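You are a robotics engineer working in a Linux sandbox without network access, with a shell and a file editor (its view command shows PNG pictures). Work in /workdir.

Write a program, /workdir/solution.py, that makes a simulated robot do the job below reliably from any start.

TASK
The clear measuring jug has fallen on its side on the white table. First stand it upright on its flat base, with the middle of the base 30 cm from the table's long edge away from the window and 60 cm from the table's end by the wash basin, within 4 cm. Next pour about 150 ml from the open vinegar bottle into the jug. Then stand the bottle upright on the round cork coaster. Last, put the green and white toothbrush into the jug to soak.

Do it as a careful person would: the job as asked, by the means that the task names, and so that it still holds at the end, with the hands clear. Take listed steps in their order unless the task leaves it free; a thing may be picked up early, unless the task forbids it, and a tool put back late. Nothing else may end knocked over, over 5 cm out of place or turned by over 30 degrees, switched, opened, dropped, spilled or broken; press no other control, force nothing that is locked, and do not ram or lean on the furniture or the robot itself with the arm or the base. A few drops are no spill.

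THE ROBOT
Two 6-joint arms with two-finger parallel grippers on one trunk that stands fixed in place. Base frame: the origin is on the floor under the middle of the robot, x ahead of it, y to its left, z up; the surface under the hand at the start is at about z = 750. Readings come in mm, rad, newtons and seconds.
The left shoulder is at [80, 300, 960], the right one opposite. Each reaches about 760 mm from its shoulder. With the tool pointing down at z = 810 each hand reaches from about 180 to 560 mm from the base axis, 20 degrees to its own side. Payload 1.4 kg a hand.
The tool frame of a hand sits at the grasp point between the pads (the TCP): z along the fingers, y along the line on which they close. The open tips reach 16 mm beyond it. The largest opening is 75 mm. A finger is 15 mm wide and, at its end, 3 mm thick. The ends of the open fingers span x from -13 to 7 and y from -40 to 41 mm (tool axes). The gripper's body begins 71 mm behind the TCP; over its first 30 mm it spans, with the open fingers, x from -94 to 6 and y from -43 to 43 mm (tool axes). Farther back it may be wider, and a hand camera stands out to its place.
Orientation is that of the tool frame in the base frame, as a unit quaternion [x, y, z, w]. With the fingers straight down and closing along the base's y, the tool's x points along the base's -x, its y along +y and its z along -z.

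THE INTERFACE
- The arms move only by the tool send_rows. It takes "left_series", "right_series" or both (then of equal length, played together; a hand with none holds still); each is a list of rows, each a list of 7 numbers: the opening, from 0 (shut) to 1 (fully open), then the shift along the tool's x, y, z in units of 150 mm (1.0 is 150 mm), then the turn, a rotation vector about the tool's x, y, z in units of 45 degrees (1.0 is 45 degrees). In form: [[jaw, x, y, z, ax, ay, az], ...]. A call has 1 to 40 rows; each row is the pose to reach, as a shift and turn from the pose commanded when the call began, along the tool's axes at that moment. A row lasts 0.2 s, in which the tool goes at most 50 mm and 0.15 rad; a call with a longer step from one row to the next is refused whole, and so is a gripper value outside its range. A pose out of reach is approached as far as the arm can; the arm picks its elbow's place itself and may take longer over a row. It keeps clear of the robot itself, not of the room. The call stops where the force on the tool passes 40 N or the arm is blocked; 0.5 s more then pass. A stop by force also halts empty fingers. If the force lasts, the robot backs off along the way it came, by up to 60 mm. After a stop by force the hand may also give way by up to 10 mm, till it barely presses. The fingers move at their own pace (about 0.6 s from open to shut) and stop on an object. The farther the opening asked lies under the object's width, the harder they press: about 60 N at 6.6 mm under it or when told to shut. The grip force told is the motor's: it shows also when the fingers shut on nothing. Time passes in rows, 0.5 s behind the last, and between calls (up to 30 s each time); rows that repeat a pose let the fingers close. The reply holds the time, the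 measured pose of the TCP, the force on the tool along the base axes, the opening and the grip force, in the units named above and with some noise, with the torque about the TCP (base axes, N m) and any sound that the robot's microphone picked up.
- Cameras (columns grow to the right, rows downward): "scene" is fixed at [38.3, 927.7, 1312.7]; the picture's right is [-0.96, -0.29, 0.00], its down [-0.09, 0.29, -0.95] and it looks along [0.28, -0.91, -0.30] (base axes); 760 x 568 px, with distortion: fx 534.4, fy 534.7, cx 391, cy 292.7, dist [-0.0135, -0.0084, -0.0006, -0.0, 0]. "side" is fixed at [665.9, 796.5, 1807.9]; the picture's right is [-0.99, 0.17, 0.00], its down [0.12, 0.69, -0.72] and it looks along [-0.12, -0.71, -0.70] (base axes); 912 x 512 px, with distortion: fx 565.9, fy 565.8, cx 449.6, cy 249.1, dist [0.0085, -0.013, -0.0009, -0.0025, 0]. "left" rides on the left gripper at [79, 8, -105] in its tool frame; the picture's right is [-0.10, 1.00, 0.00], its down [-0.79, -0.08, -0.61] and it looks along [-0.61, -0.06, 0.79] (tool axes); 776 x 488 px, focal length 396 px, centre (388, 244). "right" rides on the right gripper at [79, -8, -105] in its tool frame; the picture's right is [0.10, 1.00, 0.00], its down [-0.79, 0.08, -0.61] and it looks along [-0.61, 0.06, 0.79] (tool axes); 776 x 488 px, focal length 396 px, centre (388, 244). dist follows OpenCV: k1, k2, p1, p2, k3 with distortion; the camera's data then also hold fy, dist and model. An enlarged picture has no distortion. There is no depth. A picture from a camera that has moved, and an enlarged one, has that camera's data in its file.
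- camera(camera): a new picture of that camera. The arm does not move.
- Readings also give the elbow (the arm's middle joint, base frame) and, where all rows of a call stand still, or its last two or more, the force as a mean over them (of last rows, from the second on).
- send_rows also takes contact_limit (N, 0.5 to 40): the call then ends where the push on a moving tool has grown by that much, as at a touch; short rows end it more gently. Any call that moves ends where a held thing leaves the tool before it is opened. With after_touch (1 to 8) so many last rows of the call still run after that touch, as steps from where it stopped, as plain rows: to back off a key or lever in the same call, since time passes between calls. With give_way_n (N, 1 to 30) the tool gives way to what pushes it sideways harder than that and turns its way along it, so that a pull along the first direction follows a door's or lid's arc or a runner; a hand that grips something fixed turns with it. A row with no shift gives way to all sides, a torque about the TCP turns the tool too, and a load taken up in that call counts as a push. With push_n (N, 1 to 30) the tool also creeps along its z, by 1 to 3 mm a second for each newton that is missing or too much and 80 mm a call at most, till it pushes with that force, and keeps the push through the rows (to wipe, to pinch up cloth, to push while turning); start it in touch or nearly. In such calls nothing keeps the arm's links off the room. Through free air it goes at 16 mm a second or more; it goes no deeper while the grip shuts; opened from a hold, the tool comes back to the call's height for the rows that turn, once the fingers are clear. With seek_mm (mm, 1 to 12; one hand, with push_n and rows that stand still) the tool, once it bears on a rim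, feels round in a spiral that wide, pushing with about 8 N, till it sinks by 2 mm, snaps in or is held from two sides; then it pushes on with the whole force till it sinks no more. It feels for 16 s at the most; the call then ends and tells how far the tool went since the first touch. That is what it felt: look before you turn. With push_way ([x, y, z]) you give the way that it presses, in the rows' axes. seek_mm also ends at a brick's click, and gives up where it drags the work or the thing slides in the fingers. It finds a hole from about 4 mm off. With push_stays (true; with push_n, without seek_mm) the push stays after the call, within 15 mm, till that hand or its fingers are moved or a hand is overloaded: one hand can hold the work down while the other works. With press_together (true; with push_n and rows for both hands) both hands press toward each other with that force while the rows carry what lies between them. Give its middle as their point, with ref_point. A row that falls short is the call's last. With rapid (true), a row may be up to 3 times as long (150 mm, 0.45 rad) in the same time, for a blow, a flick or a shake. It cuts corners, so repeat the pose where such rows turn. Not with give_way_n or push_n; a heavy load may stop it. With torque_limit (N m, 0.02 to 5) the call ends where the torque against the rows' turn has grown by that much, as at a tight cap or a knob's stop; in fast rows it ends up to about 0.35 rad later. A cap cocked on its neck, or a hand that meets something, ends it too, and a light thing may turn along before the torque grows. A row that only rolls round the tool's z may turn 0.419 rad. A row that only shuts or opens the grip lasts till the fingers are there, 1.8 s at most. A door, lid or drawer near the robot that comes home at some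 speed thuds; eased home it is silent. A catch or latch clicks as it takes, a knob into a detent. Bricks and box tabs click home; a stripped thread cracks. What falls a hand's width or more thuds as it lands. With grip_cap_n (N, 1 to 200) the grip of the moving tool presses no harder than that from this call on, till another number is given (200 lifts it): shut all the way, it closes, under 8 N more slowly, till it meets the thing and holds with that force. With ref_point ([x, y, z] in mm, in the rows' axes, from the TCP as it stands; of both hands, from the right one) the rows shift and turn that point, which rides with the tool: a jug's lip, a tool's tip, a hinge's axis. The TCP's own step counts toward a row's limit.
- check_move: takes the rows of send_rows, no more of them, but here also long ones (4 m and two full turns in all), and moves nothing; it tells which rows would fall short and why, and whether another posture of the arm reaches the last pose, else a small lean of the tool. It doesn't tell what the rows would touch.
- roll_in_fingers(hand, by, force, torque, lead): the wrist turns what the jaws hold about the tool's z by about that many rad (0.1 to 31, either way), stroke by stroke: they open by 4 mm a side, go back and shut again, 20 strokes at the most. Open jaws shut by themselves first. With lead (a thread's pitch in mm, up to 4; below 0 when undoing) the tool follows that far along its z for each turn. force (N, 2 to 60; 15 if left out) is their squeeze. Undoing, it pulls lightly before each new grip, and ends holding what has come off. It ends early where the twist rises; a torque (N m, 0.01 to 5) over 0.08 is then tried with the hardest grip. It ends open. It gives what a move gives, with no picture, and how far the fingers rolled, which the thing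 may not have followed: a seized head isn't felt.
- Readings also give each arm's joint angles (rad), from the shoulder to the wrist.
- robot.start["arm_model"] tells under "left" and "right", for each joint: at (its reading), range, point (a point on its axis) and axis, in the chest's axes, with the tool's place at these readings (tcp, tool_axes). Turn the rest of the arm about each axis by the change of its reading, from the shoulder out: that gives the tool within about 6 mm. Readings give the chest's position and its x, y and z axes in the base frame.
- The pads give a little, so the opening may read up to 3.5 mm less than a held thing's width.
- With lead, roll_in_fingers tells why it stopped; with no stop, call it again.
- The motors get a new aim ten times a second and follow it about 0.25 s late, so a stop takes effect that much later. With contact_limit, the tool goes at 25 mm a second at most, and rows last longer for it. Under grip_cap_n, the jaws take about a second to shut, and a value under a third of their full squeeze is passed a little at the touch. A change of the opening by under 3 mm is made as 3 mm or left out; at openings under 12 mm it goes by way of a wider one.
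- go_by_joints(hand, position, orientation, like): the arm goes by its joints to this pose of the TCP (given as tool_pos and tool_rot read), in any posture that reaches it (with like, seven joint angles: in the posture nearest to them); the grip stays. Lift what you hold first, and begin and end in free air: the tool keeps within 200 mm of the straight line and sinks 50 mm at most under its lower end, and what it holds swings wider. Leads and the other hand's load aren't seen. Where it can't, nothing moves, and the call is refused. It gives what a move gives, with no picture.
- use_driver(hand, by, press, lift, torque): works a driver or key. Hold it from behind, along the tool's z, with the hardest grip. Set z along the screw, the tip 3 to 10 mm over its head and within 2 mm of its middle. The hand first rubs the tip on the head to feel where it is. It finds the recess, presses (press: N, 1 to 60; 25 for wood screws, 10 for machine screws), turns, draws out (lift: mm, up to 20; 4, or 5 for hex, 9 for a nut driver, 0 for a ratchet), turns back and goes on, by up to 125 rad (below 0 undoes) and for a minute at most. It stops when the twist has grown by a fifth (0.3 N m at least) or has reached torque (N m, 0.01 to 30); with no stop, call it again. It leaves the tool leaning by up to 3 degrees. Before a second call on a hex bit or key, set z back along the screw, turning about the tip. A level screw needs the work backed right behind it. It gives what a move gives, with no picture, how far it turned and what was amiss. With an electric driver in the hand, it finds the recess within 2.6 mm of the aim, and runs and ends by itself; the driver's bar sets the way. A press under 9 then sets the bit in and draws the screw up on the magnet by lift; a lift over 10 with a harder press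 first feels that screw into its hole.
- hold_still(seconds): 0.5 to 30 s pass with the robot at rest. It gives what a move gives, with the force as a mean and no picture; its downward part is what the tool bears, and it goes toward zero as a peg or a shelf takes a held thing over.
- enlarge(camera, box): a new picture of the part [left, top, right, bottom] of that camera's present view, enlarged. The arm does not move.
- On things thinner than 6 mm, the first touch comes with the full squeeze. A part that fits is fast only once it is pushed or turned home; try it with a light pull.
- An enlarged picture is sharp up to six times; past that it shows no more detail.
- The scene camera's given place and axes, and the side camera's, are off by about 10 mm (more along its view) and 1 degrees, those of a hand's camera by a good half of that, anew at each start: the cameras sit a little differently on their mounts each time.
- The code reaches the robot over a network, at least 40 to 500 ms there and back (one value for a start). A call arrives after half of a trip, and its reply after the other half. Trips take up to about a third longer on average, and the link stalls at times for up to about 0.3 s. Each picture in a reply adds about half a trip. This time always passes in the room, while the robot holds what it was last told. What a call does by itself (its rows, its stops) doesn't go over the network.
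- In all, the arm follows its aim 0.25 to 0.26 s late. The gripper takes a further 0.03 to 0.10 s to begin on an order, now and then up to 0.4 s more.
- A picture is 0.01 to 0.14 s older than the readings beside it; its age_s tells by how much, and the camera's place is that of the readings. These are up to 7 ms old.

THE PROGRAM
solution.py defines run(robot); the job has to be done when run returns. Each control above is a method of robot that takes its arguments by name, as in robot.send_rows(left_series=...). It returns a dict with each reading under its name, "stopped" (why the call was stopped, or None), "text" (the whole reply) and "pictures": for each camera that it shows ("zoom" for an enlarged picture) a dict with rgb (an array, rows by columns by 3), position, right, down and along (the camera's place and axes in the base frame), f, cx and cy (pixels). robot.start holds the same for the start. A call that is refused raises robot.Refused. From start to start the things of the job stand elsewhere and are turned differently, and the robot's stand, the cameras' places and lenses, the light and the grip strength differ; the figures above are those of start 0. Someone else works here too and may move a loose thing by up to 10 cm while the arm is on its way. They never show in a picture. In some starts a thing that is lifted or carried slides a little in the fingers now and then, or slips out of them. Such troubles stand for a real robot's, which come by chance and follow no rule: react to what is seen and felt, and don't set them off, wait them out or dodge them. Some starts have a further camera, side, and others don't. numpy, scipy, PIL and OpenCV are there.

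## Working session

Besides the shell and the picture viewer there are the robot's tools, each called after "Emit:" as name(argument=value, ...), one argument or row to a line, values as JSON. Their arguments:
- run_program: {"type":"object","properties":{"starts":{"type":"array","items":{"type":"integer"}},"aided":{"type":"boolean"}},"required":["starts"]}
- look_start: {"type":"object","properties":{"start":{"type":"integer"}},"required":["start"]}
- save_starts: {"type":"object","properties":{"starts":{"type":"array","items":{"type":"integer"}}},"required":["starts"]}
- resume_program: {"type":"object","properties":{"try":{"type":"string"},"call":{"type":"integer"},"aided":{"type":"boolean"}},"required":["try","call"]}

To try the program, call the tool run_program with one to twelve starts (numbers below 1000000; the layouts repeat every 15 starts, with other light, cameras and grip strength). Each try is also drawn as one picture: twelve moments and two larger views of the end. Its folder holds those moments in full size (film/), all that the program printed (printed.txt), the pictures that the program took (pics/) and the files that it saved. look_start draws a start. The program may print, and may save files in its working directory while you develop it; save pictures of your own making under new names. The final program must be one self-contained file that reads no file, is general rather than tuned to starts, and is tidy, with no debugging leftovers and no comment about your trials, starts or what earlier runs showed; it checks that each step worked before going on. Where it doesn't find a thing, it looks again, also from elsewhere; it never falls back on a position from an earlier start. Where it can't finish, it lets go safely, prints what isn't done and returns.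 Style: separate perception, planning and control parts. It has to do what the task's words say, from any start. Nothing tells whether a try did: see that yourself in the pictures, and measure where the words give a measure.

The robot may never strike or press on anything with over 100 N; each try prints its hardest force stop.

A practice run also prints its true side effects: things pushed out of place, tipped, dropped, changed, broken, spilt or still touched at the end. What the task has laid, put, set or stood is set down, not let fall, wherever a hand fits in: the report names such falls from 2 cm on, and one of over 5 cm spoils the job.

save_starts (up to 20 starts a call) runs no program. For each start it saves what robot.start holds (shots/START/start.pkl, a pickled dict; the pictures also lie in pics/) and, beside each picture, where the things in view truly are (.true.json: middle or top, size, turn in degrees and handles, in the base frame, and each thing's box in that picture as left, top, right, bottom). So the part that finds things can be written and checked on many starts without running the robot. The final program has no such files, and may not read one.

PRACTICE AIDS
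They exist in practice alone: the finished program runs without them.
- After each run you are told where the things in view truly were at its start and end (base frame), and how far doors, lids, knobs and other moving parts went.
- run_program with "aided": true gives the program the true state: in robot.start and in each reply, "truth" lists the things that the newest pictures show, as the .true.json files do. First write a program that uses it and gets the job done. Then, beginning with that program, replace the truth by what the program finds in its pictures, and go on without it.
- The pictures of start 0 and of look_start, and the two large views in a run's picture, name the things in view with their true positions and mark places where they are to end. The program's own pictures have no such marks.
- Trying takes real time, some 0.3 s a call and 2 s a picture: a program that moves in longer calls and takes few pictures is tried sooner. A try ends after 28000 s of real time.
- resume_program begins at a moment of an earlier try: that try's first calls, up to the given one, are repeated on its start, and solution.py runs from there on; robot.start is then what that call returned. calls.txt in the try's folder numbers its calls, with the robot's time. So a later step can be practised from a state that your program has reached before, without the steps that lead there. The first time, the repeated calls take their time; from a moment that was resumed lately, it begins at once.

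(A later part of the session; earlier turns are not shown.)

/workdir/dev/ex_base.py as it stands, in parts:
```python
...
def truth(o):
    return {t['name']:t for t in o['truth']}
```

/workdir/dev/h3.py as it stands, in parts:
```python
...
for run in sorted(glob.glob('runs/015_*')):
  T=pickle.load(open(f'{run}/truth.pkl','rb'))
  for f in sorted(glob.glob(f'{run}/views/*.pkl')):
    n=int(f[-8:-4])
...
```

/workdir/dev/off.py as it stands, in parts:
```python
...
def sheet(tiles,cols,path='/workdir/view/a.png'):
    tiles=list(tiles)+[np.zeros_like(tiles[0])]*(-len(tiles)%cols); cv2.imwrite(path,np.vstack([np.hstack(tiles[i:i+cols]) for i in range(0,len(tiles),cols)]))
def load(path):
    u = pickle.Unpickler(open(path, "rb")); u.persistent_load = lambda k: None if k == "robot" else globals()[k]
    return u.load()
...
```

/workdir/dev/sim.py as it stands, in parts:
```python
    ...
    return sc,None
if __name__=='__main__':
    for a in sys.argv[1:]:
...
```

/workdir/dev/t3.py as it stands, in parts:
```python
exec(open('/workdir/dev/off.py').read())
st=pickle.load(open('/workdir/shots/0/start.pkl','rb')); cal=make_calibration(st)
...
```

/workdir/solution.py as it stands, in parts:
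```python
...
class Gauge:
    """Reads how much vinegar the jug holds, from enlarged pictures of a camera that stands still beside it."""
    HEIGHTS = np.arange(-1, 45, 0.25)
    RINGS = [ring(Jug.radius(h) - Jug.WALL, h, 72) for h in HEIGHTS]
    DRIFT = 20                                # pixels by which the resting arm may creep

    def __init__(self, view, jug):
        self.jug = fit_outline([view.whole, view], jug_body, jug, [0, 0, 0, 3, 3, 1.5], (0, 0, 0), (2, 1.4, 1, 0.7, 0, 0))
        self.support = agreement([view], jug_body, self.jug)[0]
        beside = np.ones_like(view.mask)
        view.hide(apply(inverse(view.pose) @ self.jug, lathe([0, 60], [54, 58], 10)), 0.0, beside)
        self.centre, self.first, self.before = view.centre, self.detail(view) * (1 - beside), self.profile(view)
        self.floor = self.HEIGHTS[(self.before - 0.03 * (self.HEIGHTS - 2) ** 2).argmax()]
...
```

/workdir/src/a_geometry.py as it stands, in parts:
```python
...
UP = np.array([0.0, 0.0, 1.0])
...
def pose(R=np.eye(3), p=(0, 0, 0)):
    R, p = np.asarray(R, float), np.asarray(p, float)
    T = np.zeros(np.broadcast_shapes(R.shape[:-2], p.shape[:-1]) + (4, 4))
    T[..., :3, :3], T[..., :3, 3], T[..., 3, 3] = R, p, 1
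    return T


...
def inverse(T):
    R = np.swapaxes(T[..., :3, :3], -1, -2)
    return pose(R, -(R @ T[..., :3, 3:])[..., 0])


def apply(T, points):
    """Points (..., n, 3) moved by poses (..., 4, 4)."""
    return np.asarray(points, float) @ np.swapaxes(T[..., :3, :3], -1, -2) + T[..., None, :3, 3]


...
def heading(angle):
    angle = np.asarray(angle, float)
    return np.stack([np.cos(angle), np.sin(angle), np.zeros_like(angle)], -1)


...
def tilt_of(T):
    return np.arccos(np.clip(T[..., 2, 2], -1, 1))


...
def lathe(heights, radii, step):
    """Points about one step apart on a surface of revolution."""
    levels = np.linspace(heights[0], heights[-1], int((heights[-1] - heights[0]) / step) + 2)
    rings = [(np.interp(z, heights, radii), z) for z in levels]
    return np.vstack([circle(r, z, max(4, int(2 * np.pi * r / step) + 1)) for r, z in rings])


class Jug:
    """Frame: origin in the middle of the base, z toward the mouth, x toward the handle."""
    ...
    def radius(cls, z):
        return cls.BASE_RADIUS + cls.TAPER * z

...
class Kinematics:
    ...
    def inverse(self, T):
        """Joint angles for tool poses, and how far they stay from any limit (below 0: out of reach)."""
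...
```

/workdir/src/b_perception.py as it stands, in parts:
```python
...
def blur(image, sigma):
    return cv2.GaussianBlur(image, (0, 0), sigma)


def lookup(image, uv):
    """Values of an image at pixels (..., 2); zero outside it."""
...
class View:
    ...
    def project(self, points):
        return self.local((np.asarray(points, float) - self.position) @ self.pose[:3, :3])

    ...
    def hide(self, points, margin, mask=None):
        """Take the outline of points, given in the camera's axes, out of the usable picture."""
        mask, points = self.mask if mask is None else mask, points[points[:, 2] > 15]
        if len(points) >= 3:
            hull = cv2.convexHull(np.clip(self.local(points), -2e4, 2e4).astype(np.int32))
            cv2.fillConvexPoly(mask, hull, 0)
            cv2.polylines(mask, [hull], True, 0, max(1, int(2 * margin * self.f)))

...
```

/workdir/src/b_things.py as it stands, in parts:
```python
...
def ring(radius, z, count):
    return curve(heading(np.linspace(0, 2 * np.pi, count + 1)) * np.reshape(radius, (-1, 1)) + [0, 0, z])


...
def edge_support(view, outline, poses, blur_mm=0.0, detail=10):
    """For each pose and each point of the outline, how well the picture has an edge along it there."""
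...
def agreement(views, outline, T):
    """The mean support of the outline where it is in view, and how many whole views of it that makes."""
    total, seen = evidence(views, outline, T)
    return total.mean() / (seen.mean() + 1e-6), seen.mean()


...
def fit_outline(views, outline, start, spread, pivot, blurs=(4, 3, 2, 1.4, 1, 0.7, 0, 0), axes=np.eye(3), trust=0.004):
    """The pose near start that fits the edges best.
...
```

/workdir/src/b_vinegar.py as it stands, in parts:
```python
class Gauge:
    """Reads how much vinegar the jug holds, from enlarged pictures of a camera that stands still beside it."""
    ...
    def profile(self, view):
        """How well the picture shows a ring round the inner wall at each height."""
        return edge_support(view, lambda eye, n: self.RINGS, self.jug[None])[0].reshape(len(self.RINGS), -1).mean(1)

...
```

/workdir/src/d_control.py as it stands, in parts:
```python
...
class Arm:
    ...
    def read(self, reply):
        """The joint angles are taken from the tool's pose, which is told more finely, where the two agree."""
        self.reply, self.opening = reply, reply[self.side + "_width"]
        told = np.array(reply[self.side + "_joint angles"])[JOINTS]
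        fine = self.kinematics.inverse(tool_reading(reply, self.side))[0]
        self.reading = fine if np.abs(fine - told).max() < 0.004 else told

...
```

Emit:
run_program(
  starts=[2,14,10,0],
  aided=true,
)

```text
start 2: the program ran to its end; ended at 660 s after 280 calls; force stops 0; side effects: none; picture: runs/025_start2/film.png
truly, at the start (base frame, mm): measuring jug middle [423.0, -133.0, 798.0], turned -81.0 degrees; white table top [720.0, -90.0, 750.0], turned -90.0 degrees; vinegar bottle middle [527.0, 193.0, 866.0], turned 83.0 degrees; coaster middle [482.0, 493.0, 753.0], turned -82.0 degrees; old toothbrush middle [288.0, -209.0, 758.0], turned -63.0 degrees; lid middle [330.0, 323.0, 759.0], turned -90.0 degrees; spray bottle trigger middle [480.0, -305.0, 975.0], turned to -0.0 degrees (shut 0.0, open 20.0); spray bottle middle [515.0, -317.0, 885.0], turned -20.0 degrees; dry dropping middle [611.0, 328.0, 752.0], turned -35.0 degrees; blue cold water paddle middle [750.0, 348.0, 950.0], turned to -0.0 degrees (shut 0.0, open 20.0); red hot water paddle middle [754.0, 451.0, 950.0], turned to -0.0 degrees (shut 0.0, open 20.0); drip tray grille middle [782.0, 402.0, 778.0], turned -92.0 degrees; drip tray middle [782.0, 402.0, 768.0], turned -92.0 degrees; bar of soap middle [649.0, -70.0, 765.0], turned -90.0 degrees
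truly, at the end (base frame, mm): measuring jug middle [515.0, 51.0, 822.0], turned 15.0 degrees; white table top [720.0, -90.0, 750.0], turned -90.0 degrees; vinegar bottle middle [482.0, 493.0, 872.0], turned 134.0 degrees; coaster middle [482.0, 493.0, 753.0], turned -82.0 degrees; old toothbrush middle [501.0, 57.0, 838.0], turned -102.0 degrees; spray bottle trigger middle [480.0, -305.0, 975.0], turned to -0.0 degrees (shut 0.0, open 20.0); spray bottle middle [515.0, -317.0, 885.0], turned -20.0 degrees; lid middle [330.0, 323.0, 759.0], turned -90.0 degrees
truly, parts that move: spray bottle trigger turns from 0 (shut) to 20 (open) degrees: -0 at the start, -0 to -0 on the way, -0 at the end; blue cold water paddle turns from 0 (shut) to 20 (open) degrees: -0 at the start, -0 to -0 on the way, -0 at the end; red hot water paddle turns from 0 (shut) to 20 (open) degrees: -0 at the start, -0 to -0 on the way, -0 at the end
k bottle [-4.5 -0.1 -1.3] 0.57 0.74
  move 2.7 load 0.00
  recheck bottle [-1.1  0.2 -3. ] 0.58 0.76
  move 2.2 1.6 load 0.00
  hold bottle [ 1. -2.  3.] [0. 2. 0.] 0.72  hold bottle [ 1. -1.  4.] [ 0.  4. -0.] 0.69 0.37 64.7
  recheck jug [-2.1 -1.7  0. ] 0.37 0.95
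  recheck jug [0.4 1.1 0. ] 0.37 0.88
  hold bottle [-5.  0. -2.] [ 0. -1. -1.] 0.56  hold bottle [-6. -0. -2.] [ 0. -1. -1.] 0.56 0.46 64.5
  gauge 0.57 2.0 0.44 [[-269. -143.  132.]]
71.0:0/22/4.3s 74.0:0/38/3.3s 77.0:0/45/3.2s 79.0:0/40/3.0s 81.0:0/37/3.1s 83.0:0/37/3.0s 85.0:0/37/3.0s 87.0:42/37/3.0s 87.9:62/26/2.9s 89.3:103/25/3.0s 89.8:129/17/2.8s 89.9:134/9/2.9s 90.2:148/7/2.8s 
  settled 157 157.150026063661 load 0.62
== put_bottle: call 153, t 344, cpu 88, mem 400
  move 2.6 load 0.56
  hold bottle [ 2. -1.  3.] [ 0. -1.  0.] 0.43  hold bottle [-11.  -1.  -7.] [ 0. -5.  0.] 0.46 1.08 64.5
  recheck coaster [ 0.7 -0.1  0. ] 0.63 1.0
  move 1.4 load 0.53
  down [ 0.7 -0.5 -3.2] 0.4
  found bottle [468. 495. 755.] 2 0.27
  found brush [ 281. -208.  755.] 2 0.5
== soak_brush: call 187, t 432, cpu 99, mem 400
  plans brush [0.8, 1.21]
  move 1.1 load 0.00
  recheck brush [-0.3 -0.5  0. ] 0.86 0.47
  move 1.0 load 0.00
  recheck brush [-0.3 -2.2  0. ] 0.74 0.47
  move 3.4 2.2 1.8 load 0.00
  STOP stopped in row 8 (right hand): the held thing left the tool; the commanded pose is now the measured one 33
Trouble: the right arm was stopped: stopped in row 8 (right hand): the held thing left the tool; the commanded pose is now the measured one
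  found jug [491.  49. 750.] 2 0.38
  found bottle [469. 493. 753.] 2 0.27
  found coaster [466. 494. 750.] 2 0.2
  found brush [ 280. -207.  755.] 2 0.51
== soak_brush: call 232, t 538, cpu 120, mem 400
  plans brush [0.81, 1.3]
  move 0.6 load 0.00
  recheck brush [-0.9  3.   0. ] 0.81 0.47
  move 1.4 load 0.00
  recheck brush [-0.8  0.4  0. ] 0.7 0.47
  move 3.0 2.5 1.1 load 0.00
  hold brush [ 1. -0.  4.] [0. 2. 1.] 0.93  hold brush [-7. -0. 23.] [-0. 35. -1.] 0.86 0.37 12.5
  hold brush [-0.  1.  1.] [ 0.  1. -0.] 0.65  hold brush [-1.  0.  1.] [-0.  1. -0.] 0.66 1.28 12.5
  recheck jug [-1.   1.7  0. ] 0.55 1.0
  move 4.1 2.2 load 0.00
  move 2.8 load 0.00
  found jug [490.  49. 750.] 2 0.36
  found brush [495.  60. 835.] 2 0.15
  found jug [490.  49. 750.] 2 0.36
  found bottle [468. 493. 753.] 3 0.31
  found coaster [465. 494. 750.] 3 0.26
  found brush [492.  60. 835.] 3 0.32
== finish: call 278, t 646, cpu 147, mem 400
The jug holds about 157 ml.

start 14: the program ran to its end; ended at 509 s after 226 calls; force stops 0; side effects: none; picture: runs/025_start14/film.png
truly, at the start (base frame, mm): measuring jug middle [423.0, -133.0, 798.0], turned -81.0 degrees; white table top [720.0, -90.0, 750.0], turned -90.0 degrees; vinegar bottle middle [467.0, 200.0, 866.0], turned -47.0 degrees; coaster middle [432.0, 462.0, 753.0], turned 87.0 degrees; old toothbrush middle [304.0, 5.0, 758.0], turned -125.0 degrees; spray bottle middle [515.0, -235.0, 885.0], turned -20.0 degrees; spray bottle trigger middle [480.0, -223.0, 975.0], turned to -0.0 degrees (shut 0.0, open 20.0); lid middle [330.0, 404.0, 759.0], turned -90.0 degrees; dry dropping middle [611.0, 328.0, 752.0], turned -35.0 degrees; blue cold water paddle middle [750.0, 348.0, 950.0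], turned to -0.0 degrees (shut 0.0, open 20.0); bar of soap middle [649.0, -70.0, 765.0], turned -90.0 degrees; red hot water paddle middle [754.0, 451.0, 950.0], turned to -0.0 degrees (shut 0.0, open 20.0); drip tray grille middle [782.0, 402.0, 778.0], turned -92.0 degrees; drip tray middle [782.0, 402.0, 768.0], turned -92.0 degrees; dispenser plug middle [670.0, -625.0, 930.0], turned 180.0 degrees
truly, at the end (base frame, mm): measuring jug middle [516.0, 55.0, 822.0], turned 20.0 degrees; white table top [720.0, -90.0, 750.0], turned -90.0 degrees; vinegar bottle middle [436.0, 462.0, 872.0], turned -11.0 degrees; coaster middle [433.0, 463.0, 753.0], turned 88.0 degrees; old toothbrush middle [502.0, 60.0, 838.0], turned -83.0 degrees; spray bottle trigger middle [480.0, -223.0, 975.0], turned to -0.0 degrees (shut 0.0, open 20.0); spray bottle middle [515.0, -235.0, 885.0], turned -20.0 degrees
truly, parts that move: spray bottle trigger turns from 0 (shut) to 20 (open) degrees: -0 at the start, -0 to -0 on the way, -0 at the end; blue cold water paddle turns from 0 (shut) to 20 (open) degrees: -0 at the start, -0 to -0 on the way, -0 at the end; red hot water paddle turns from 0 (shut) to 20 (open) degrees: -0 at the start, -0 to -0 on the way, -0 at the end
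17. -240.  750.] 15 False
  found brush [302.   5. 755.] 15 0.6
== stand_jug: call 56, t 100, cpu 51, mem 400
  plans jug [1.3, -1.0]
  move 3.3 2.5 load 0.00
  recheck jug [-0.4  1.9  0. ] 0.52 0.62
  move 3.4 3.3 2.9 load 0.00
  recheck jug [-0.2  1.3  0. ] 0.63 0.59
  move 3.9 1.7 load 0.00
  hold jug [-4. -1.  3.] [ 1. -1. -1.] 0.52  hold jug [-26.  -1.   4.] [  3. -13.  -2.] 0.28 0.42 5.4
  move 6.1 0.8 load 0.12
  hold jug [1. 1. 2.] [ 0. -1. -2.] 0.39  hold jug [1. 1. 2.] [ 1. -1. -1.] 0.39 1.32 5.2
  move 1.0 load 0.12
  down [ 2.1  1.3 -1.4] 0.3
  found jug [501.  54. 750.] 2 0.36
== pour: call 98, t 216, cpu 68, mem 400
  plans bottle [1.3, -1.0]
  move 1.0 load 0.00
  recheck bottle [-2.9  2.6 -2.5] 0.58 0.72
  move 1.3 load 0.00
  recheck bottle [ 0.2 -0.6  0. ] 0.51 0.74
  move 2.0 load 0.00
  hold bottle [-6. -3.  3.] [ 1. -1. -2.] 0.81  hold bottle [-18.  -4.  12.] [ 0. 11. -0.] 0.56 0.32 64.3
  recheck jug [0.4 1.9 0. ] 0.31 0.97
  recheck jug [-0.2 -0.9  0. ] 0.33 0.92
  hold bottle [  1.  -2. -11.] [1. 3. 0.] 0.43  hold bottle [  1.  -2. -13.] [0. 4. 0.] 0.45 0.38 64.3
  gauge 0.41 2.25 0.11 [[-285.  -98.  129.]]
71.0:0/28/3.5s 74.0:0/46/2.8s 77.0:0/53/2.9s 79.0:0/48/2.7s 81.0:0/45/2.7s 83.0:0/43/2.8s 85.0:0/44/2.6s 87.0:0/42/2.8s 89.0:170/43/2.7s 
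  settled 183 183.00559219952967 load 0.63
== put_bottle: call 146, t 323, cpu 87, mem 400
  move 1.3 load 0.57
  hold bottle [-1. -3. -1.] [ 0. -0. -2.] 0.58  hold bottle [-1. -2. -1.] [ 1. -0. -2.] 0.58 0.98 63.3
  recheck coaster [-1.5 -0.2  0. ] 0.57 1.0
  move 1.1 load 0.58
  down [2.9 1.  1.6] 0.7
  found bottle [430. 466. 755.] 2 0.29
  found brush [301.   6. 755.] 2 0.53
== soak_brush: call 179, t 403, cpu 99, mem 400
  plans brush [0.55, 1.3]
  move 1.7 load 0.00
  recheck brush [2.1 3.4 0. ] 0.66 0.4
  move 2.5 load 0.00
  recheck brush [-0.3 -2.7  0. ] 0.73 0.4
  move 1.9 load 0.00
  hold brush [ 0. -0. -2.] [0. 2. 1.] 0.83  hold brush [-5.  1. 28.] [-1. 41. -1.] 0.72 0.32 11.5
  hold brush [2. 0. 2.] [ 0.  0. -0.] 0.58  hold brush [2. 0. 2.] [0. 0. 0.] 0.58 1.3 11.5
  recheck jug [ 0.4 -0.5 -0. ] 0.54 1.0
  move 4.3 2.1 load 0.00
  move 2.2 load 0.00
  found jug [501.  55. 750.] 2 0.36
  found brush [500.  66. 835.] 2 0.1
  found jug [501.  55. 750.] 2 0.36
  found bottle [429. 466. 755.] 3 0.31
  found coaster [424. 467. 750.] 3 0.24
  found brush [500.  66. 835.] 2 0.11
== finish: call 224, t 499, cpu 121, mem 400
Not done: the amount of vinegar is off
The jug holds about 183 ml.

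start 10: the program ran to its end; ended at 611 s after 259 calls; force stops 0; side effects: none; picture: runs/025_start10/film.png
truly, at the start (base frame, mm): measuring jug middle [423.0, -83.0, 798.0], turned -81.0 degrees; white table top [720.0, -40.0, 750.0], turned -90.0 degrees; vinegar bottle middle [384.0, 249.0, 866.0], turned -108.0 degrees; coaster middle [254.0, 475.0, 753.0], turned 111.0 degrees; old toothbrush middle [266.0, -56.0, 758.0], turned 43.0 degrees; spray bottle middle [410.0, -320.0, 885.0], turned -20.0 degrees; spray bottle trigger middle [375.0, -308.0, 975.0], turned to -0.0 degrees (shut 0.0, open 20.0); blue cold water paddle middle [750.0, 398.0, 950.0], turned to -0.0 degrees (shut 0.0, open 20.0); lid middle [225.0, 320.0, 759.0], turned -90.0 degrees; red hot water paddle middle [754.0, 501.0, 950.0], turned to -0.0 degrees (shut 0.0, open 20.0); drip tray grille middle [782.0, 452.0, 778.0], turned -92.0 degrees; drip tray middle [782.0, 452.0, 768.0], turned -92.0 degrees; dry dropping middle [650.0, 26.0, 751.0], turned -110.0 degrees; bar of soap middle [649.0, -20.0, 765.0], turned -90.0 degrees; grey and yellow cloth middle [873.0, 173.0, 761.0], its own corners [[791.0, 240.0, 753.0], [742.0, 245.0, 753.0], [850.0, 278.0, 753.0], [782.0, 205.0, 758.0]], 32% lying open; water dispenser middle [890.0, 447.0, 942.0], turned -92.0 degrees
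truly, at the end (base frame, mm): measuring jug middle [518.0, 93.0, 822.0], turned -20.0 degrees; white table top [720.0, -40.0, 750.0], turned -90.0 degrees; vinegar bottle middle [251.0, 478.0, 872.0], turned -80.0 degrees; coaster middle [257.0, 473.0, 753.0], turned 111.0 degrees; old toothbrush middle [497.0, 92.0, 835.0], turned 21.0 degrees; spray bottle trigger middle [375.0, -308.0, 975.0], turned to -0.0 degrees (shut 0.0, open 20.0); spray bottle middle [410.0, -320.0, 885.0], turned -20.0 degrees
truly, parts that move: spray bottle trigger turns from 0 (shut) to 20 (open) degrees: -0 at the start, -0 to -0 on the way, -0 at the end; blue cold water paddle turns from 0 (shut) to 20 (open) degrees: -0 at the start, -0 to -0 on the way, -0 at the end; red hot water paddle turns from 0 (shut) to 20 (open) degrees: -0 at the start, -0 to -0 on the way, -0 at the end

  hold jug [-2.  1.  0.] [-0. -4. -1.] 0.55  hold jug [-10.   0.  10.] [-1. -6. -1.] 0.47 0.52 4.8
  move 1.2 load 0.12
  hold jug [-5. -0. -1.] [ 1. -4.  2.] 0.43  hold jug [-6. -0. -1.] [ 1. -5.  2.] 0.43 1.5 4.4
  move 3.4 3.3 3.0 load 0.12
  down [ 1.7 -0.7  0.8] 0.3
  found jug [502.  93. 750.] 2 0.26
== pour: call 94, t 210, cpu 69, mem 399
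  plans bottle [0.39, -1.0]
  move 0.5 load 0.00
  recheck bottle [-1.2  0.8 -1. ] 0.8 0.7
  move 1.9 load 0.00
  recheck bottle [0.5 0.3 0.1] 0.79 0.7
  move 1.6 load 0.00
  hold bottle [1. 2. 3.] [-0.  4. -0.] 0.79  hold bottle [1. 1. 3.] [ 0.  4. -0.] 0.78 0.71 64.4
  recheck jug [3.9 4.1 0. ] 0.42 0.87
  recheck jug [1.3 1.6 0. ] 0.5 0.88
  hold bottle [ 7. -2. -1.] [-0. -0. -1.] 0.38  hold bottle [  4.   0. -10.] [-0. -5. -0.] 0.45 0.78 64.0
  gauge 0.39 1.75 0.31 [[-124. -263.  139.]]
71.0:0/28/3.5s 74.0:0/45/2.9s 77.0:0/51/3.0s 79.0:0/45/2.8s 81.0:64/44/2.7s 81.6:84/29/2.5s 82.5:114/25/2.5s 82.7:127/14/2.6s 83.0:142/10/2.6s 
  settled 151 150.50712142763453 load 0.54
== put_bottle: call 143, t 324, cpu 90, mem 399
  move 1.6 load 0.57
  hold bottle [-2.  1. -1.] [ 1. -2.  1.] 0.51  hold bottle [-2.  1. -1.] [ 1. -2.  1.] 0.51 1.54 64.0
  recheck coaster [-2.8  2.   0. ] 0.45 1.83
  move 1.9 load 0.57
  down [ 2.5 -3.2  1.8] 1.2
  found bottle [255. 474. 756.] 2 0.42
  found brush [263. -56. 755.] 2 0.51
== soak_brush: call 177, t 405, cpu 102, mem 399
  plans brush [-1.0, -1.0]
  plans brush [1.3, 1.3]
  move 1.7 load 0.00
  recheck brush [ 1.5 -0.4  0. ] 0.81 0.7
  move 1.6 load 0.00
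  recheck brush [-5.6  0.5  0. ] 0.05 0.73
Trouble: the brush is no longer where it was
  found brush [337. -87. 754.] 2 0.47
== soak_brush: call 197, t 457, cpu 113, mem 399
  plans brush [0.79, 0.93]
  move 1.2 load 0.00
  recheck brush [-0.6 -2.3  0. ] 0.79 1.0
  move 1.9 load 0.00
  recheck brush [-0.7 -2.3  0. ] 0.75 1.0
  move 3.8 0.7 load 0.00
  hold brush [-3. -1.  0.] [-0.  6. -3.] 0.55  hold brush [-29.  -2.  -0.] [-2. 17. -3.] 0.64 0.32 12.2
  hold brush [ 2. -0. -1.] [ 0.  1. -0.] 0.67  hold brush [ 7. -0. -3.] [ 0.  0. -0.] 0.67 1.0 12.2
  recheck jug [-3.7 -5.   0. ] 0.48 1.37
  move 2.0 load 0.00
  move 2.0 load 0.00
  found jug [501.  93. 750.] 2 0.26
  found brush [490.  90. 835.] 6 0.39
  found jug [502.  93. 750.] 6 0.3
  found bottle [254. 474. 755.] 3 0.43
  found coaster [260. 468. 750.] 3 0.25
  found brush [492.  86. 835.] 7 0.38
== finish: call 258, t 604, cpu 152, mem 399
The jug holds about 151 ml.

start 0: the program ran to its end; ended at 570 s after 254 calls; force stops 0; side effects: none; picture: runs/025_start0/film.png
truly, at the start (base frame, mm): measuring jug middle [423.0, -133.0, 798.0], turned -81.0 degrees; white table top [720.0, -90.0, 750.0], turned -90.0 degrees; vinegar bottle middle [300.0, 162.0, 866.0], turned -118.0 degrees; coaster middle [383.0, 290.0, 753.0], turned -91.0 degrees; old toothbrush middle [299.0, -124.0, 758.0], turned 55.0 degrees; spray bottle middle [435.0, -370.0, 885.0], turned -20.0 degrees; lid middle [250.0, 270.0, 759.0], turned -90.0 degrees; dry dropping middle [611.0, 328.0, 752.0], turned -35.0 degrees; blue cold water paddle middle [750.0, 348.0, 950.0], turned to -0.0 degrees (shut 0.0, open 20.0); red hot water paddle middle [754.0, 451.0, 950.0], turned to -0.0 degrees (shut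 0.0, open 20.0); drip tray grille middle [782.0, 402.0, 778.0], turned -92.0 degrees; drip tray middle [782.0, 402.0, 768.0], turned -92.0 degrees; bar of soap middle [649.0, -70.0, 765.0], turned -90.0 degrees
truly, at the end (base frame, mm): measuring jug middle [518.0, 53.0, 822.0], turned 1.0 degrees; white table top [720.0, -90.0, 750.0], turned -90.0 degrees; vinegar bottle middle [381.0, 288.0, 872.0], turned -97.0 degrees; coaster middle [384.0, 290.0, 753.0], turned -91.0 degrees; old toothbrush middle [511.0, 47.0, 838.0], turned 141.0 degrees; spray bottle trigger middle [400.0, -358.0, 975.0], turned to -0.0 degrees (shut 0.0, open 20.0); spray bottle middle [435.0, -370.0, 885.0], turned -20.0 degrees; lid middle [250.0, 270.0, 759.0], turned -90.0 degrees
truly, parts that move: blue cold water paddle turns from 0 (shut) to 20 (open) degrees: -0 at the start, -0 to -0 on the way, -0 at the end; red hot water paddle turns from 0 (shut) to 20 (open) degrees: -0 at the start, -0 to -0 on the way, -0 at the end; spray bottle trigger turns from 0 (shut) to 20 (open) degrees: -0 at the start, -0 to -0 on the way, -0 at the end
 3.] [ 0.  0. -1.] 0.72 0.39 5.7
  move 4.3 load 0.12
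  hold jug [-0.  2.  0.] [ 0. -1. -0.] 0.51  hold jug [ 0.  1. -1.] [ 0. -1. -0.] 0.51 1.37 5.7
  move 3.1 3.1 6.9 3.1 load 0.12
  down [ 1.5 -0.3 -1.7] 0.3
  found jug [495.  47. 750.] 2 0.32
== pour: call 97, t 216, cpu 69, mem 399
  plans bottle [0.89, 0.85]
  move 1.3 load 0.00
  recheck bottle [-0.8  1.5 -0.5] 0.84 0.68
  move 1.2 load 0.00
  recheck bottle [-1.1  0.1 -0.8] 0.85 0.69
  move 1.1 load 0.00
  hold bottle [ 0. -0.  4.] [1. 3. 1.] 0.72  hold bottle [-0.  2.  7.] [ 1.  6. -0.] 0.8 0.7 65.4
  recheck jug [3.7 2.  0. ] 0.44 1.0
  recheck jug [2.  2.6 0. ] 0.4 0.98
  hold bottle [ 2.  0. -8.] [-2. -3. -2.] 0.41  hold bottle [  0.  -2. -13.] [-1. -5. -1.] 0.44 0.57 65.4
  gauge 0.43 2.25 0.27 [[-234. -200.  132.]]
71.0:0/27/3.6s 74.0:0/46/2.8s 77.0:0/51/3.0s 79.0:0/45/2.8s 81.0:0/43/2.8s 83.0:0/42/2.8s 85.0:0/41/2.8s 87.0:60/40/2.9s 87.8:91/29/2.6s 88.5:111/22/2.6s 88.9:109/15/2.6s 89.7:137/16/2.6s 
  settled 155 154.70102554462375 load 0.53
== put_bottle: call 151, t 332, cpu 89, mem 399
  move 1.8 load 0.54
  hold bottle [2. 0. 5.] [ 0. -0.  1.] 0.59  hold bottle [2. 0. 5.] [ 0. -0.  1.] 0.59 1.42 65.4
  recheck coaster [-4.1  1.3  0. ] 0.39 1.77
  move 1.3 load 0.58
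  down [-3.4 -2.6 -0. ] 0.9
  found bottle [377. 283. 757.] 2 0.47
  found brush [ 289. -128.  754.] 2 0.51
== soak_brush: call 181, t 404, cpu 99, mem 399
  plans brush [0.57, 0.1]
  move 3.0 1.2 load 0.00
  recheck brush [-1.6 -2.8  0. ] 0.88 0.47
  move 0.8 load 0.00
  recheck brush [-0.7 -0.7  0. ] 0.81 0.47
  move 2.5 2.7 2.8 3.9 load 0.00
Trouble: the brush is not in the hand
  found brush [ 292. -125.  755.] 2 0.52
== soak_brush: call 209, t 465, cpu 107, mem 399
  plans brush [0.66, 0.23]
  move 3.4 2.6 load 0.00
  recheck brush [-1.8 -5.7  0. ] 0.89 0.47
  move 3.8 2.8 load 0.00
  recheck brush [0.4 0.9 0. ] 0.81 0.45
  move 1.2 load 0.00
  hold brush [ 3. -0. -2.] [ 0.  1. -0.] 0.8  hold brush [-2. -1. 17.] [ 2. 34.  2.] 0.64 0.32 12.6
  hold brush [ 1. -1. -0.] [ 0. -0. -1.] 0.62  hold brush [ 1. -1. -0.] [ 0. -0. -1.] 0.61 1.27 12.6
  recheck jug [-5.9 -4.2  0. ] 0.4 1.0
  move 3.4 2.3 load 0.00
  move 3.2 1.7 load 0.00
  found jug [495.  49. 750.] 2 0.34
  found brush [506.  44. 835.] 2 0.22
  found jug [495.  49. 750.] 2 0.34
  found bottle [377. 284. 755.] 2 0.38
  found coaster [377. 285. 750.] 2 0.22
  found brush [506.  44. 835.] 2 0.22
== finish: call 253, t 562, cpu 126, mem 399
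The jug holds about 155 ml.
```

```bash
cd /workdir && cat > dev/g1.py <<'E'
exec(open('/workdir/dev/off.py').read())
run=sys.argv[1]; T=pickle.load(open(f'{run}/truth.pkl','rb')); Z=[]
for f in sorted(glob.glob(f'{run}/views/*.pkl')):
    v,poses,arms=load(f)
    if v.whole: Z.append((int(f[-8:-4]),v,poses))
g=Gauge(Z[0][1],Z[0][2]['jug']); tiles=[]
for n,v,poses in Z[1:]:
    r=g.read(v); t=next((x for x in T.get(n,[]) if x['name']=='vinegar bottle'),{})
    im=cv2.resize(v.rgb[...,::-1],(388,244),interpolation=cv2.INTER_AREA)
    if v.pose[2,1]>0: im=im[::-1,::-1].copy()
    cv2.putText(im,f"{n} r{r:.0f} tilt {np.degrees(tilt_of(poses['bottle'])):.1f} true {t.get('tilt')}",(5,18),0,0.55,(0,0,255),1); tiles.append(im)
sheet(tiles[int(sys.argv[2]):][:8],4)
print([x for x in T[Z[-1][0]] if 'jug' in x['name']])
E
python3 dev/g1.py runs/025_start14 4
```

```text
[{'name': 'measuring jug', 'centre': [516.0, 55.0, 822.0], 'size': [173.0, 120.0, 145.0], 'yaw': 20.0, 'tilt': 0, 'foot_top_z': [750.0, 895.0], 'handles': [[592.0, 82.0, 830.0]]}]
```

View /workdir/view/a.png

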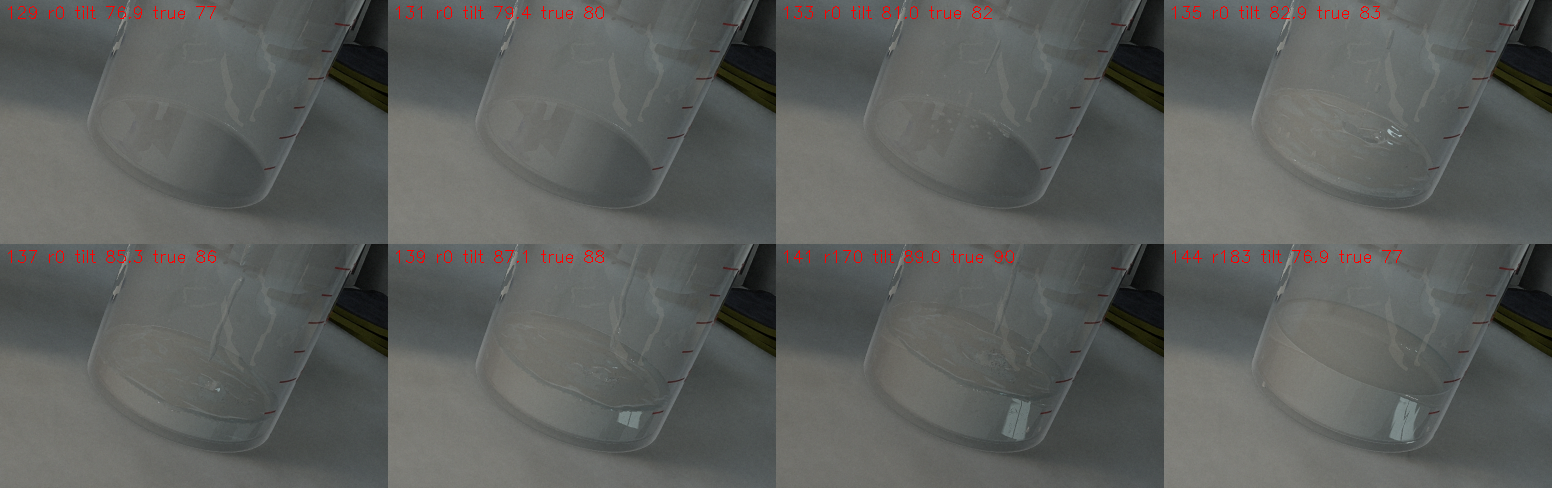

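```bash
cd /workdir && cat > dev/g2.py <<'E'
exec(open('/workdir/dev/off.py').read())
def zooms(run):
    Z=[]
    for f in sorted(glob.glob(f'{run}/views/*.pkl')):
        v,poses,arms=load(f)
        if v.whole: Z.append((int(f[-8:-4]),v,poses))
    return Z
H=np.arange(-4,45,0.25)
def unwrap(v,jug,far):
    eye=apply(inverse(jug),[v.position])[0]; a=np.arctan2(eye[1],eye[0])+(np.pi if far else 0)+np.linspace(-1.0,1.0,160)
    P=heading(a)[None]*(Jug.radius(H)-Jug.WALL)[:,None,None]+H[:,None,None]*UP
    return lookup(blur(v.grey,1.0),v.project(apply(jug,P)))
if __name__=='__main__':
  rows=[]
  for run,k0 in (('025_start14',5),('025_start0',7),('025_start10',4),('025_start2',7)):
    Z=zooms('runs/'+run); g=Gauge(Z[0][1],Z[0][2]['jug']); ref=[unwrap(Z[0][1],g.jug,f) for f in (0,1)]; tiles=[]
    for n,v,poses in Z[k0:][:8]:
        r=g.read(v); D=np.hstack([unwrap(v,g.jug,f)-ref[f] for f in (0,1)]); D=cv2.resize(D,(192,196))[::-1]
        im=cv2.cvtColor(np.clip(128+D*600,0,255).astype(np.uint8),cv2.COLOR_GRAY2BGR); cv2.putText(im,f"r{r:.0f} {(g.profile(v)-g.before).max():.2f}",(5,18),0,0.55,(0,0,255),1); cv2.rectangle(im,(0,0),(191,195),0); tiles.append(im)
    rows+=tiles+[tiles[0]*0]*(8-len(tiles))
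  sheet(rows,8)
E
python3 dev/g2.py
```

```text
(no output)
```

View /workdir/view/a.png

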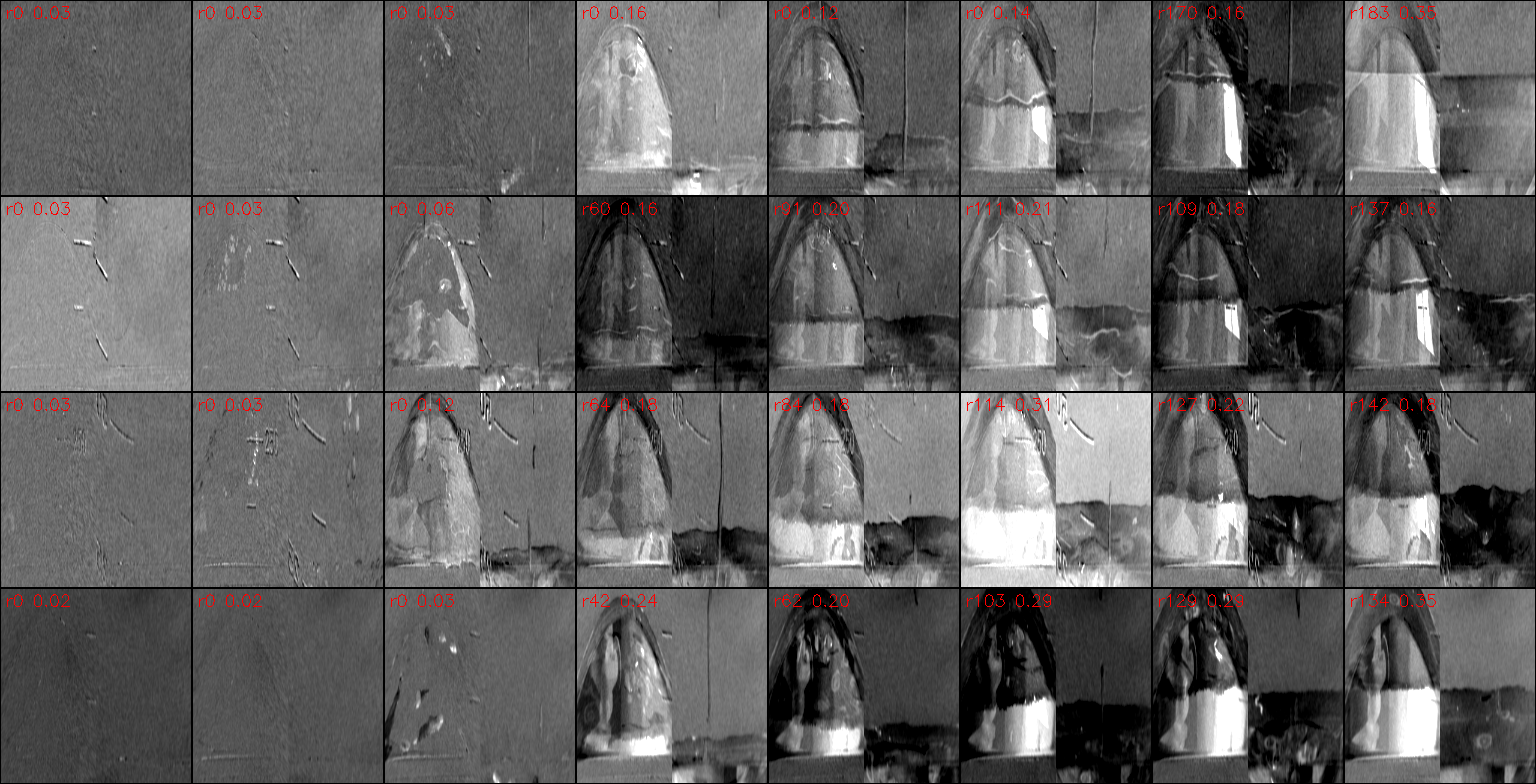

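```bash
cd /workdir && cat > src/b_vinegar.py <<'E'
class Gauge:
    """Reads how much vinegar the jug holds, from enlarged pictures of a camera that stands still beside it.

    The jug's wall is unrolled and compared with the first picture: the level shows as a step in brightness all round.
    """
    HEIGHTS = np.arange(-4, 45, 0.25)
    DRIFT = 20                                # pixels by which the resting arm may creep

    def __init__(self, view, jug):
        self.jug = fit_outline([view.whole, view], jug_body, jug, [0, 0, 0, 3, 3, 1.5], (0, 0, 0), (2, 1.4, 1, 0.7, 0, 0))
        self.support = agreement([view], jug_body, self.jug)[0]
        beside = np.ones_like(view.mask)
        view.hide(apply(inverse(view.pose) @ self.jug, lathe([0, 60], [54, 58], 10)), 0.0, beside)
        self.centre, self.surroundings, self.first = view.centre, self.detail(view) * (1 - beside), self.walls(view)
        rings = [ring(Jug.radius(h) - Jug.WALL, h, 72) for h in self.HEIGHTS]
        lines = edge_support(view, lambda eye, n: rings, self.jug[None])[0].reshape(len(rings), -1).mean(1)
        self.floor = self.HEIGHTS[(lines - 0.03 * (self.HEIGHTS - 2) ** 2).argmax()]

    @staticmethod
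    def detail(view):
        return np.tanh((blur(view.grey, 1.2) - blur(view.grey, 4.0)) / 0.04) * view.mask

    def walls(self, view):
        """The brightness of the near and of the far wall, by height and angle, and where they are in view."""
        x, y, _ = apply(inverse(self.jug), [view.position])[0]
        angles = np.arctan2(y, x) + np.linspace(-1, 1, 160) + [[0], [np.pi]]
        points = heading(angles)[:, None] * (Jug.radius(self.HEIGHTS) - Jug.WALL)[:, None, None] + self.HEIGHTS[:, None, None] * UP
        pixels = view.project(apply(self.jug, points))
        return lookup(blur(view.grey, 1.0), pixels), lookup(view.mask, pixels)

    def read(self, view, known=0.0):
        """The amount in ml; 0 while the level has not risen from the known amount, None if the jug has gone."""
        inner = np.s_[self.DRIFT:-self.DRIFT]
        match = cv2.matchTemplate(self.detail(view), self.surroundings[inner, inner], cv2.TM_CCORR)
        view.centre = self.centre + np.array(np.unravel_index(match.argmax(), match.shape))[::-1] - self.DRIFT
        if agreement([view], jug_body, self.jug)[0] < 0.4 * self.support:
            return None
        brightness, shown = self.walls(view)
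        change = np.array([cv2.GaussianBlur(wall, (0, 0), 9, sigmaY=3) for wall in brightness - self.first[0]])
        steps = np.tanh(np.abs(np.gradient(change, axis=1)) / 0.005) * shown
        profile = self.profile = steps.sum((0, 2)) / (shown.sum((0, 2)) + 1)
        depths = self.HEIGHTS - self.floor
        amounts = np.pi * (Jug.radius(Jug.FLOOR + depths / 2) - Jug.WALL) ** 2 * depths / 1000
        above = np.where(amounts > known + 22, profile, 0)
        if above.max() < 0.45:
            return known + 12.0 if profile.max() > 0.3 else 0.0
        top = np.maximum(above - 0.7 * above.max(), 0) * (np.abs(depths - depths[above.argmax()]) < 3)
        return top @ amounts / top.sum()
E
cat > dev/g3.py <<'E'
exec(open('/workdir/dev/g2.py').read().split('\nif __name__')[0])
tiles=[]
for run in sys.argv[1:]:
    Z=zooms('runs/'+run); g=Gauge(Z[0][1],Z[0][2]['jug']); P=[]; out=[]
    for n,v,poses in Z[1:]:
        r=g.read(v); P.append(g.profile); out.append(f"{r if r is not None else -1:.0f}({g.profile.max():.2f})")
    print(run,g.floor,' '.join(out))
    im=np.clip(np.array(P).T[::-1]*255,0,255).astype(np.uint8); tiles.append(cv2.applyColorMap(cv2.resize(im,(300,392),interpolation=cv2.INTER_NEAREST),cv2.COLORMAP_JET))
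sheet(tiles,5)
E
python3 dev/g3.py 025_start14 025_start0 025_start10 025_start2; ls runs/014_start11 | head -20
```

```text
025_start14 2.25 0(0.12) 0(0.12) 0(0.12) 0(0.13) 0(0.13) 0(0.24) 0(0.28) 30(0.65) 69(0.78) 113(0.75) 165(0.77) 186(0.94) 185(0.94)
025_start0 2.25 0(0.10) 0(0.10) 0(0.17) 0(0.17) 0(0.22) 0(0.26) 0(0.20) 0(0.19) 12(0.58) 55(0.71) 90(0.82) 111(0.84) 120(0.76) 140(0.80) 156(0.97) 156(0.97)
025_start10 1.75 0(0.11) 0(0.10) 0(0.24) 0(0.15) 0(0.25) 31(0.71) 62(0.89) 83(0.96) 109(0.90) 127(0.98) 137(0.86) 150(0.98) 150(0.98)
025_start2 2.0 0(0.08) 0(0.12) 0(0.16) 0(0.07) 0(0.17) 0(0.12) 0(0.09) 0(0.14) 0(0.26) 43(0.86) 65(0.88) 103(0.95) 129(0.90) 134(0.92) 147(0.94) 158(0.97) 158(0.98)
calls.txt
cp_bottle.pkl
cp_pour.pkl
cp_poured.pkl
film
film.png
pics
printed.txt
sends.pkl
solution.py
views
```

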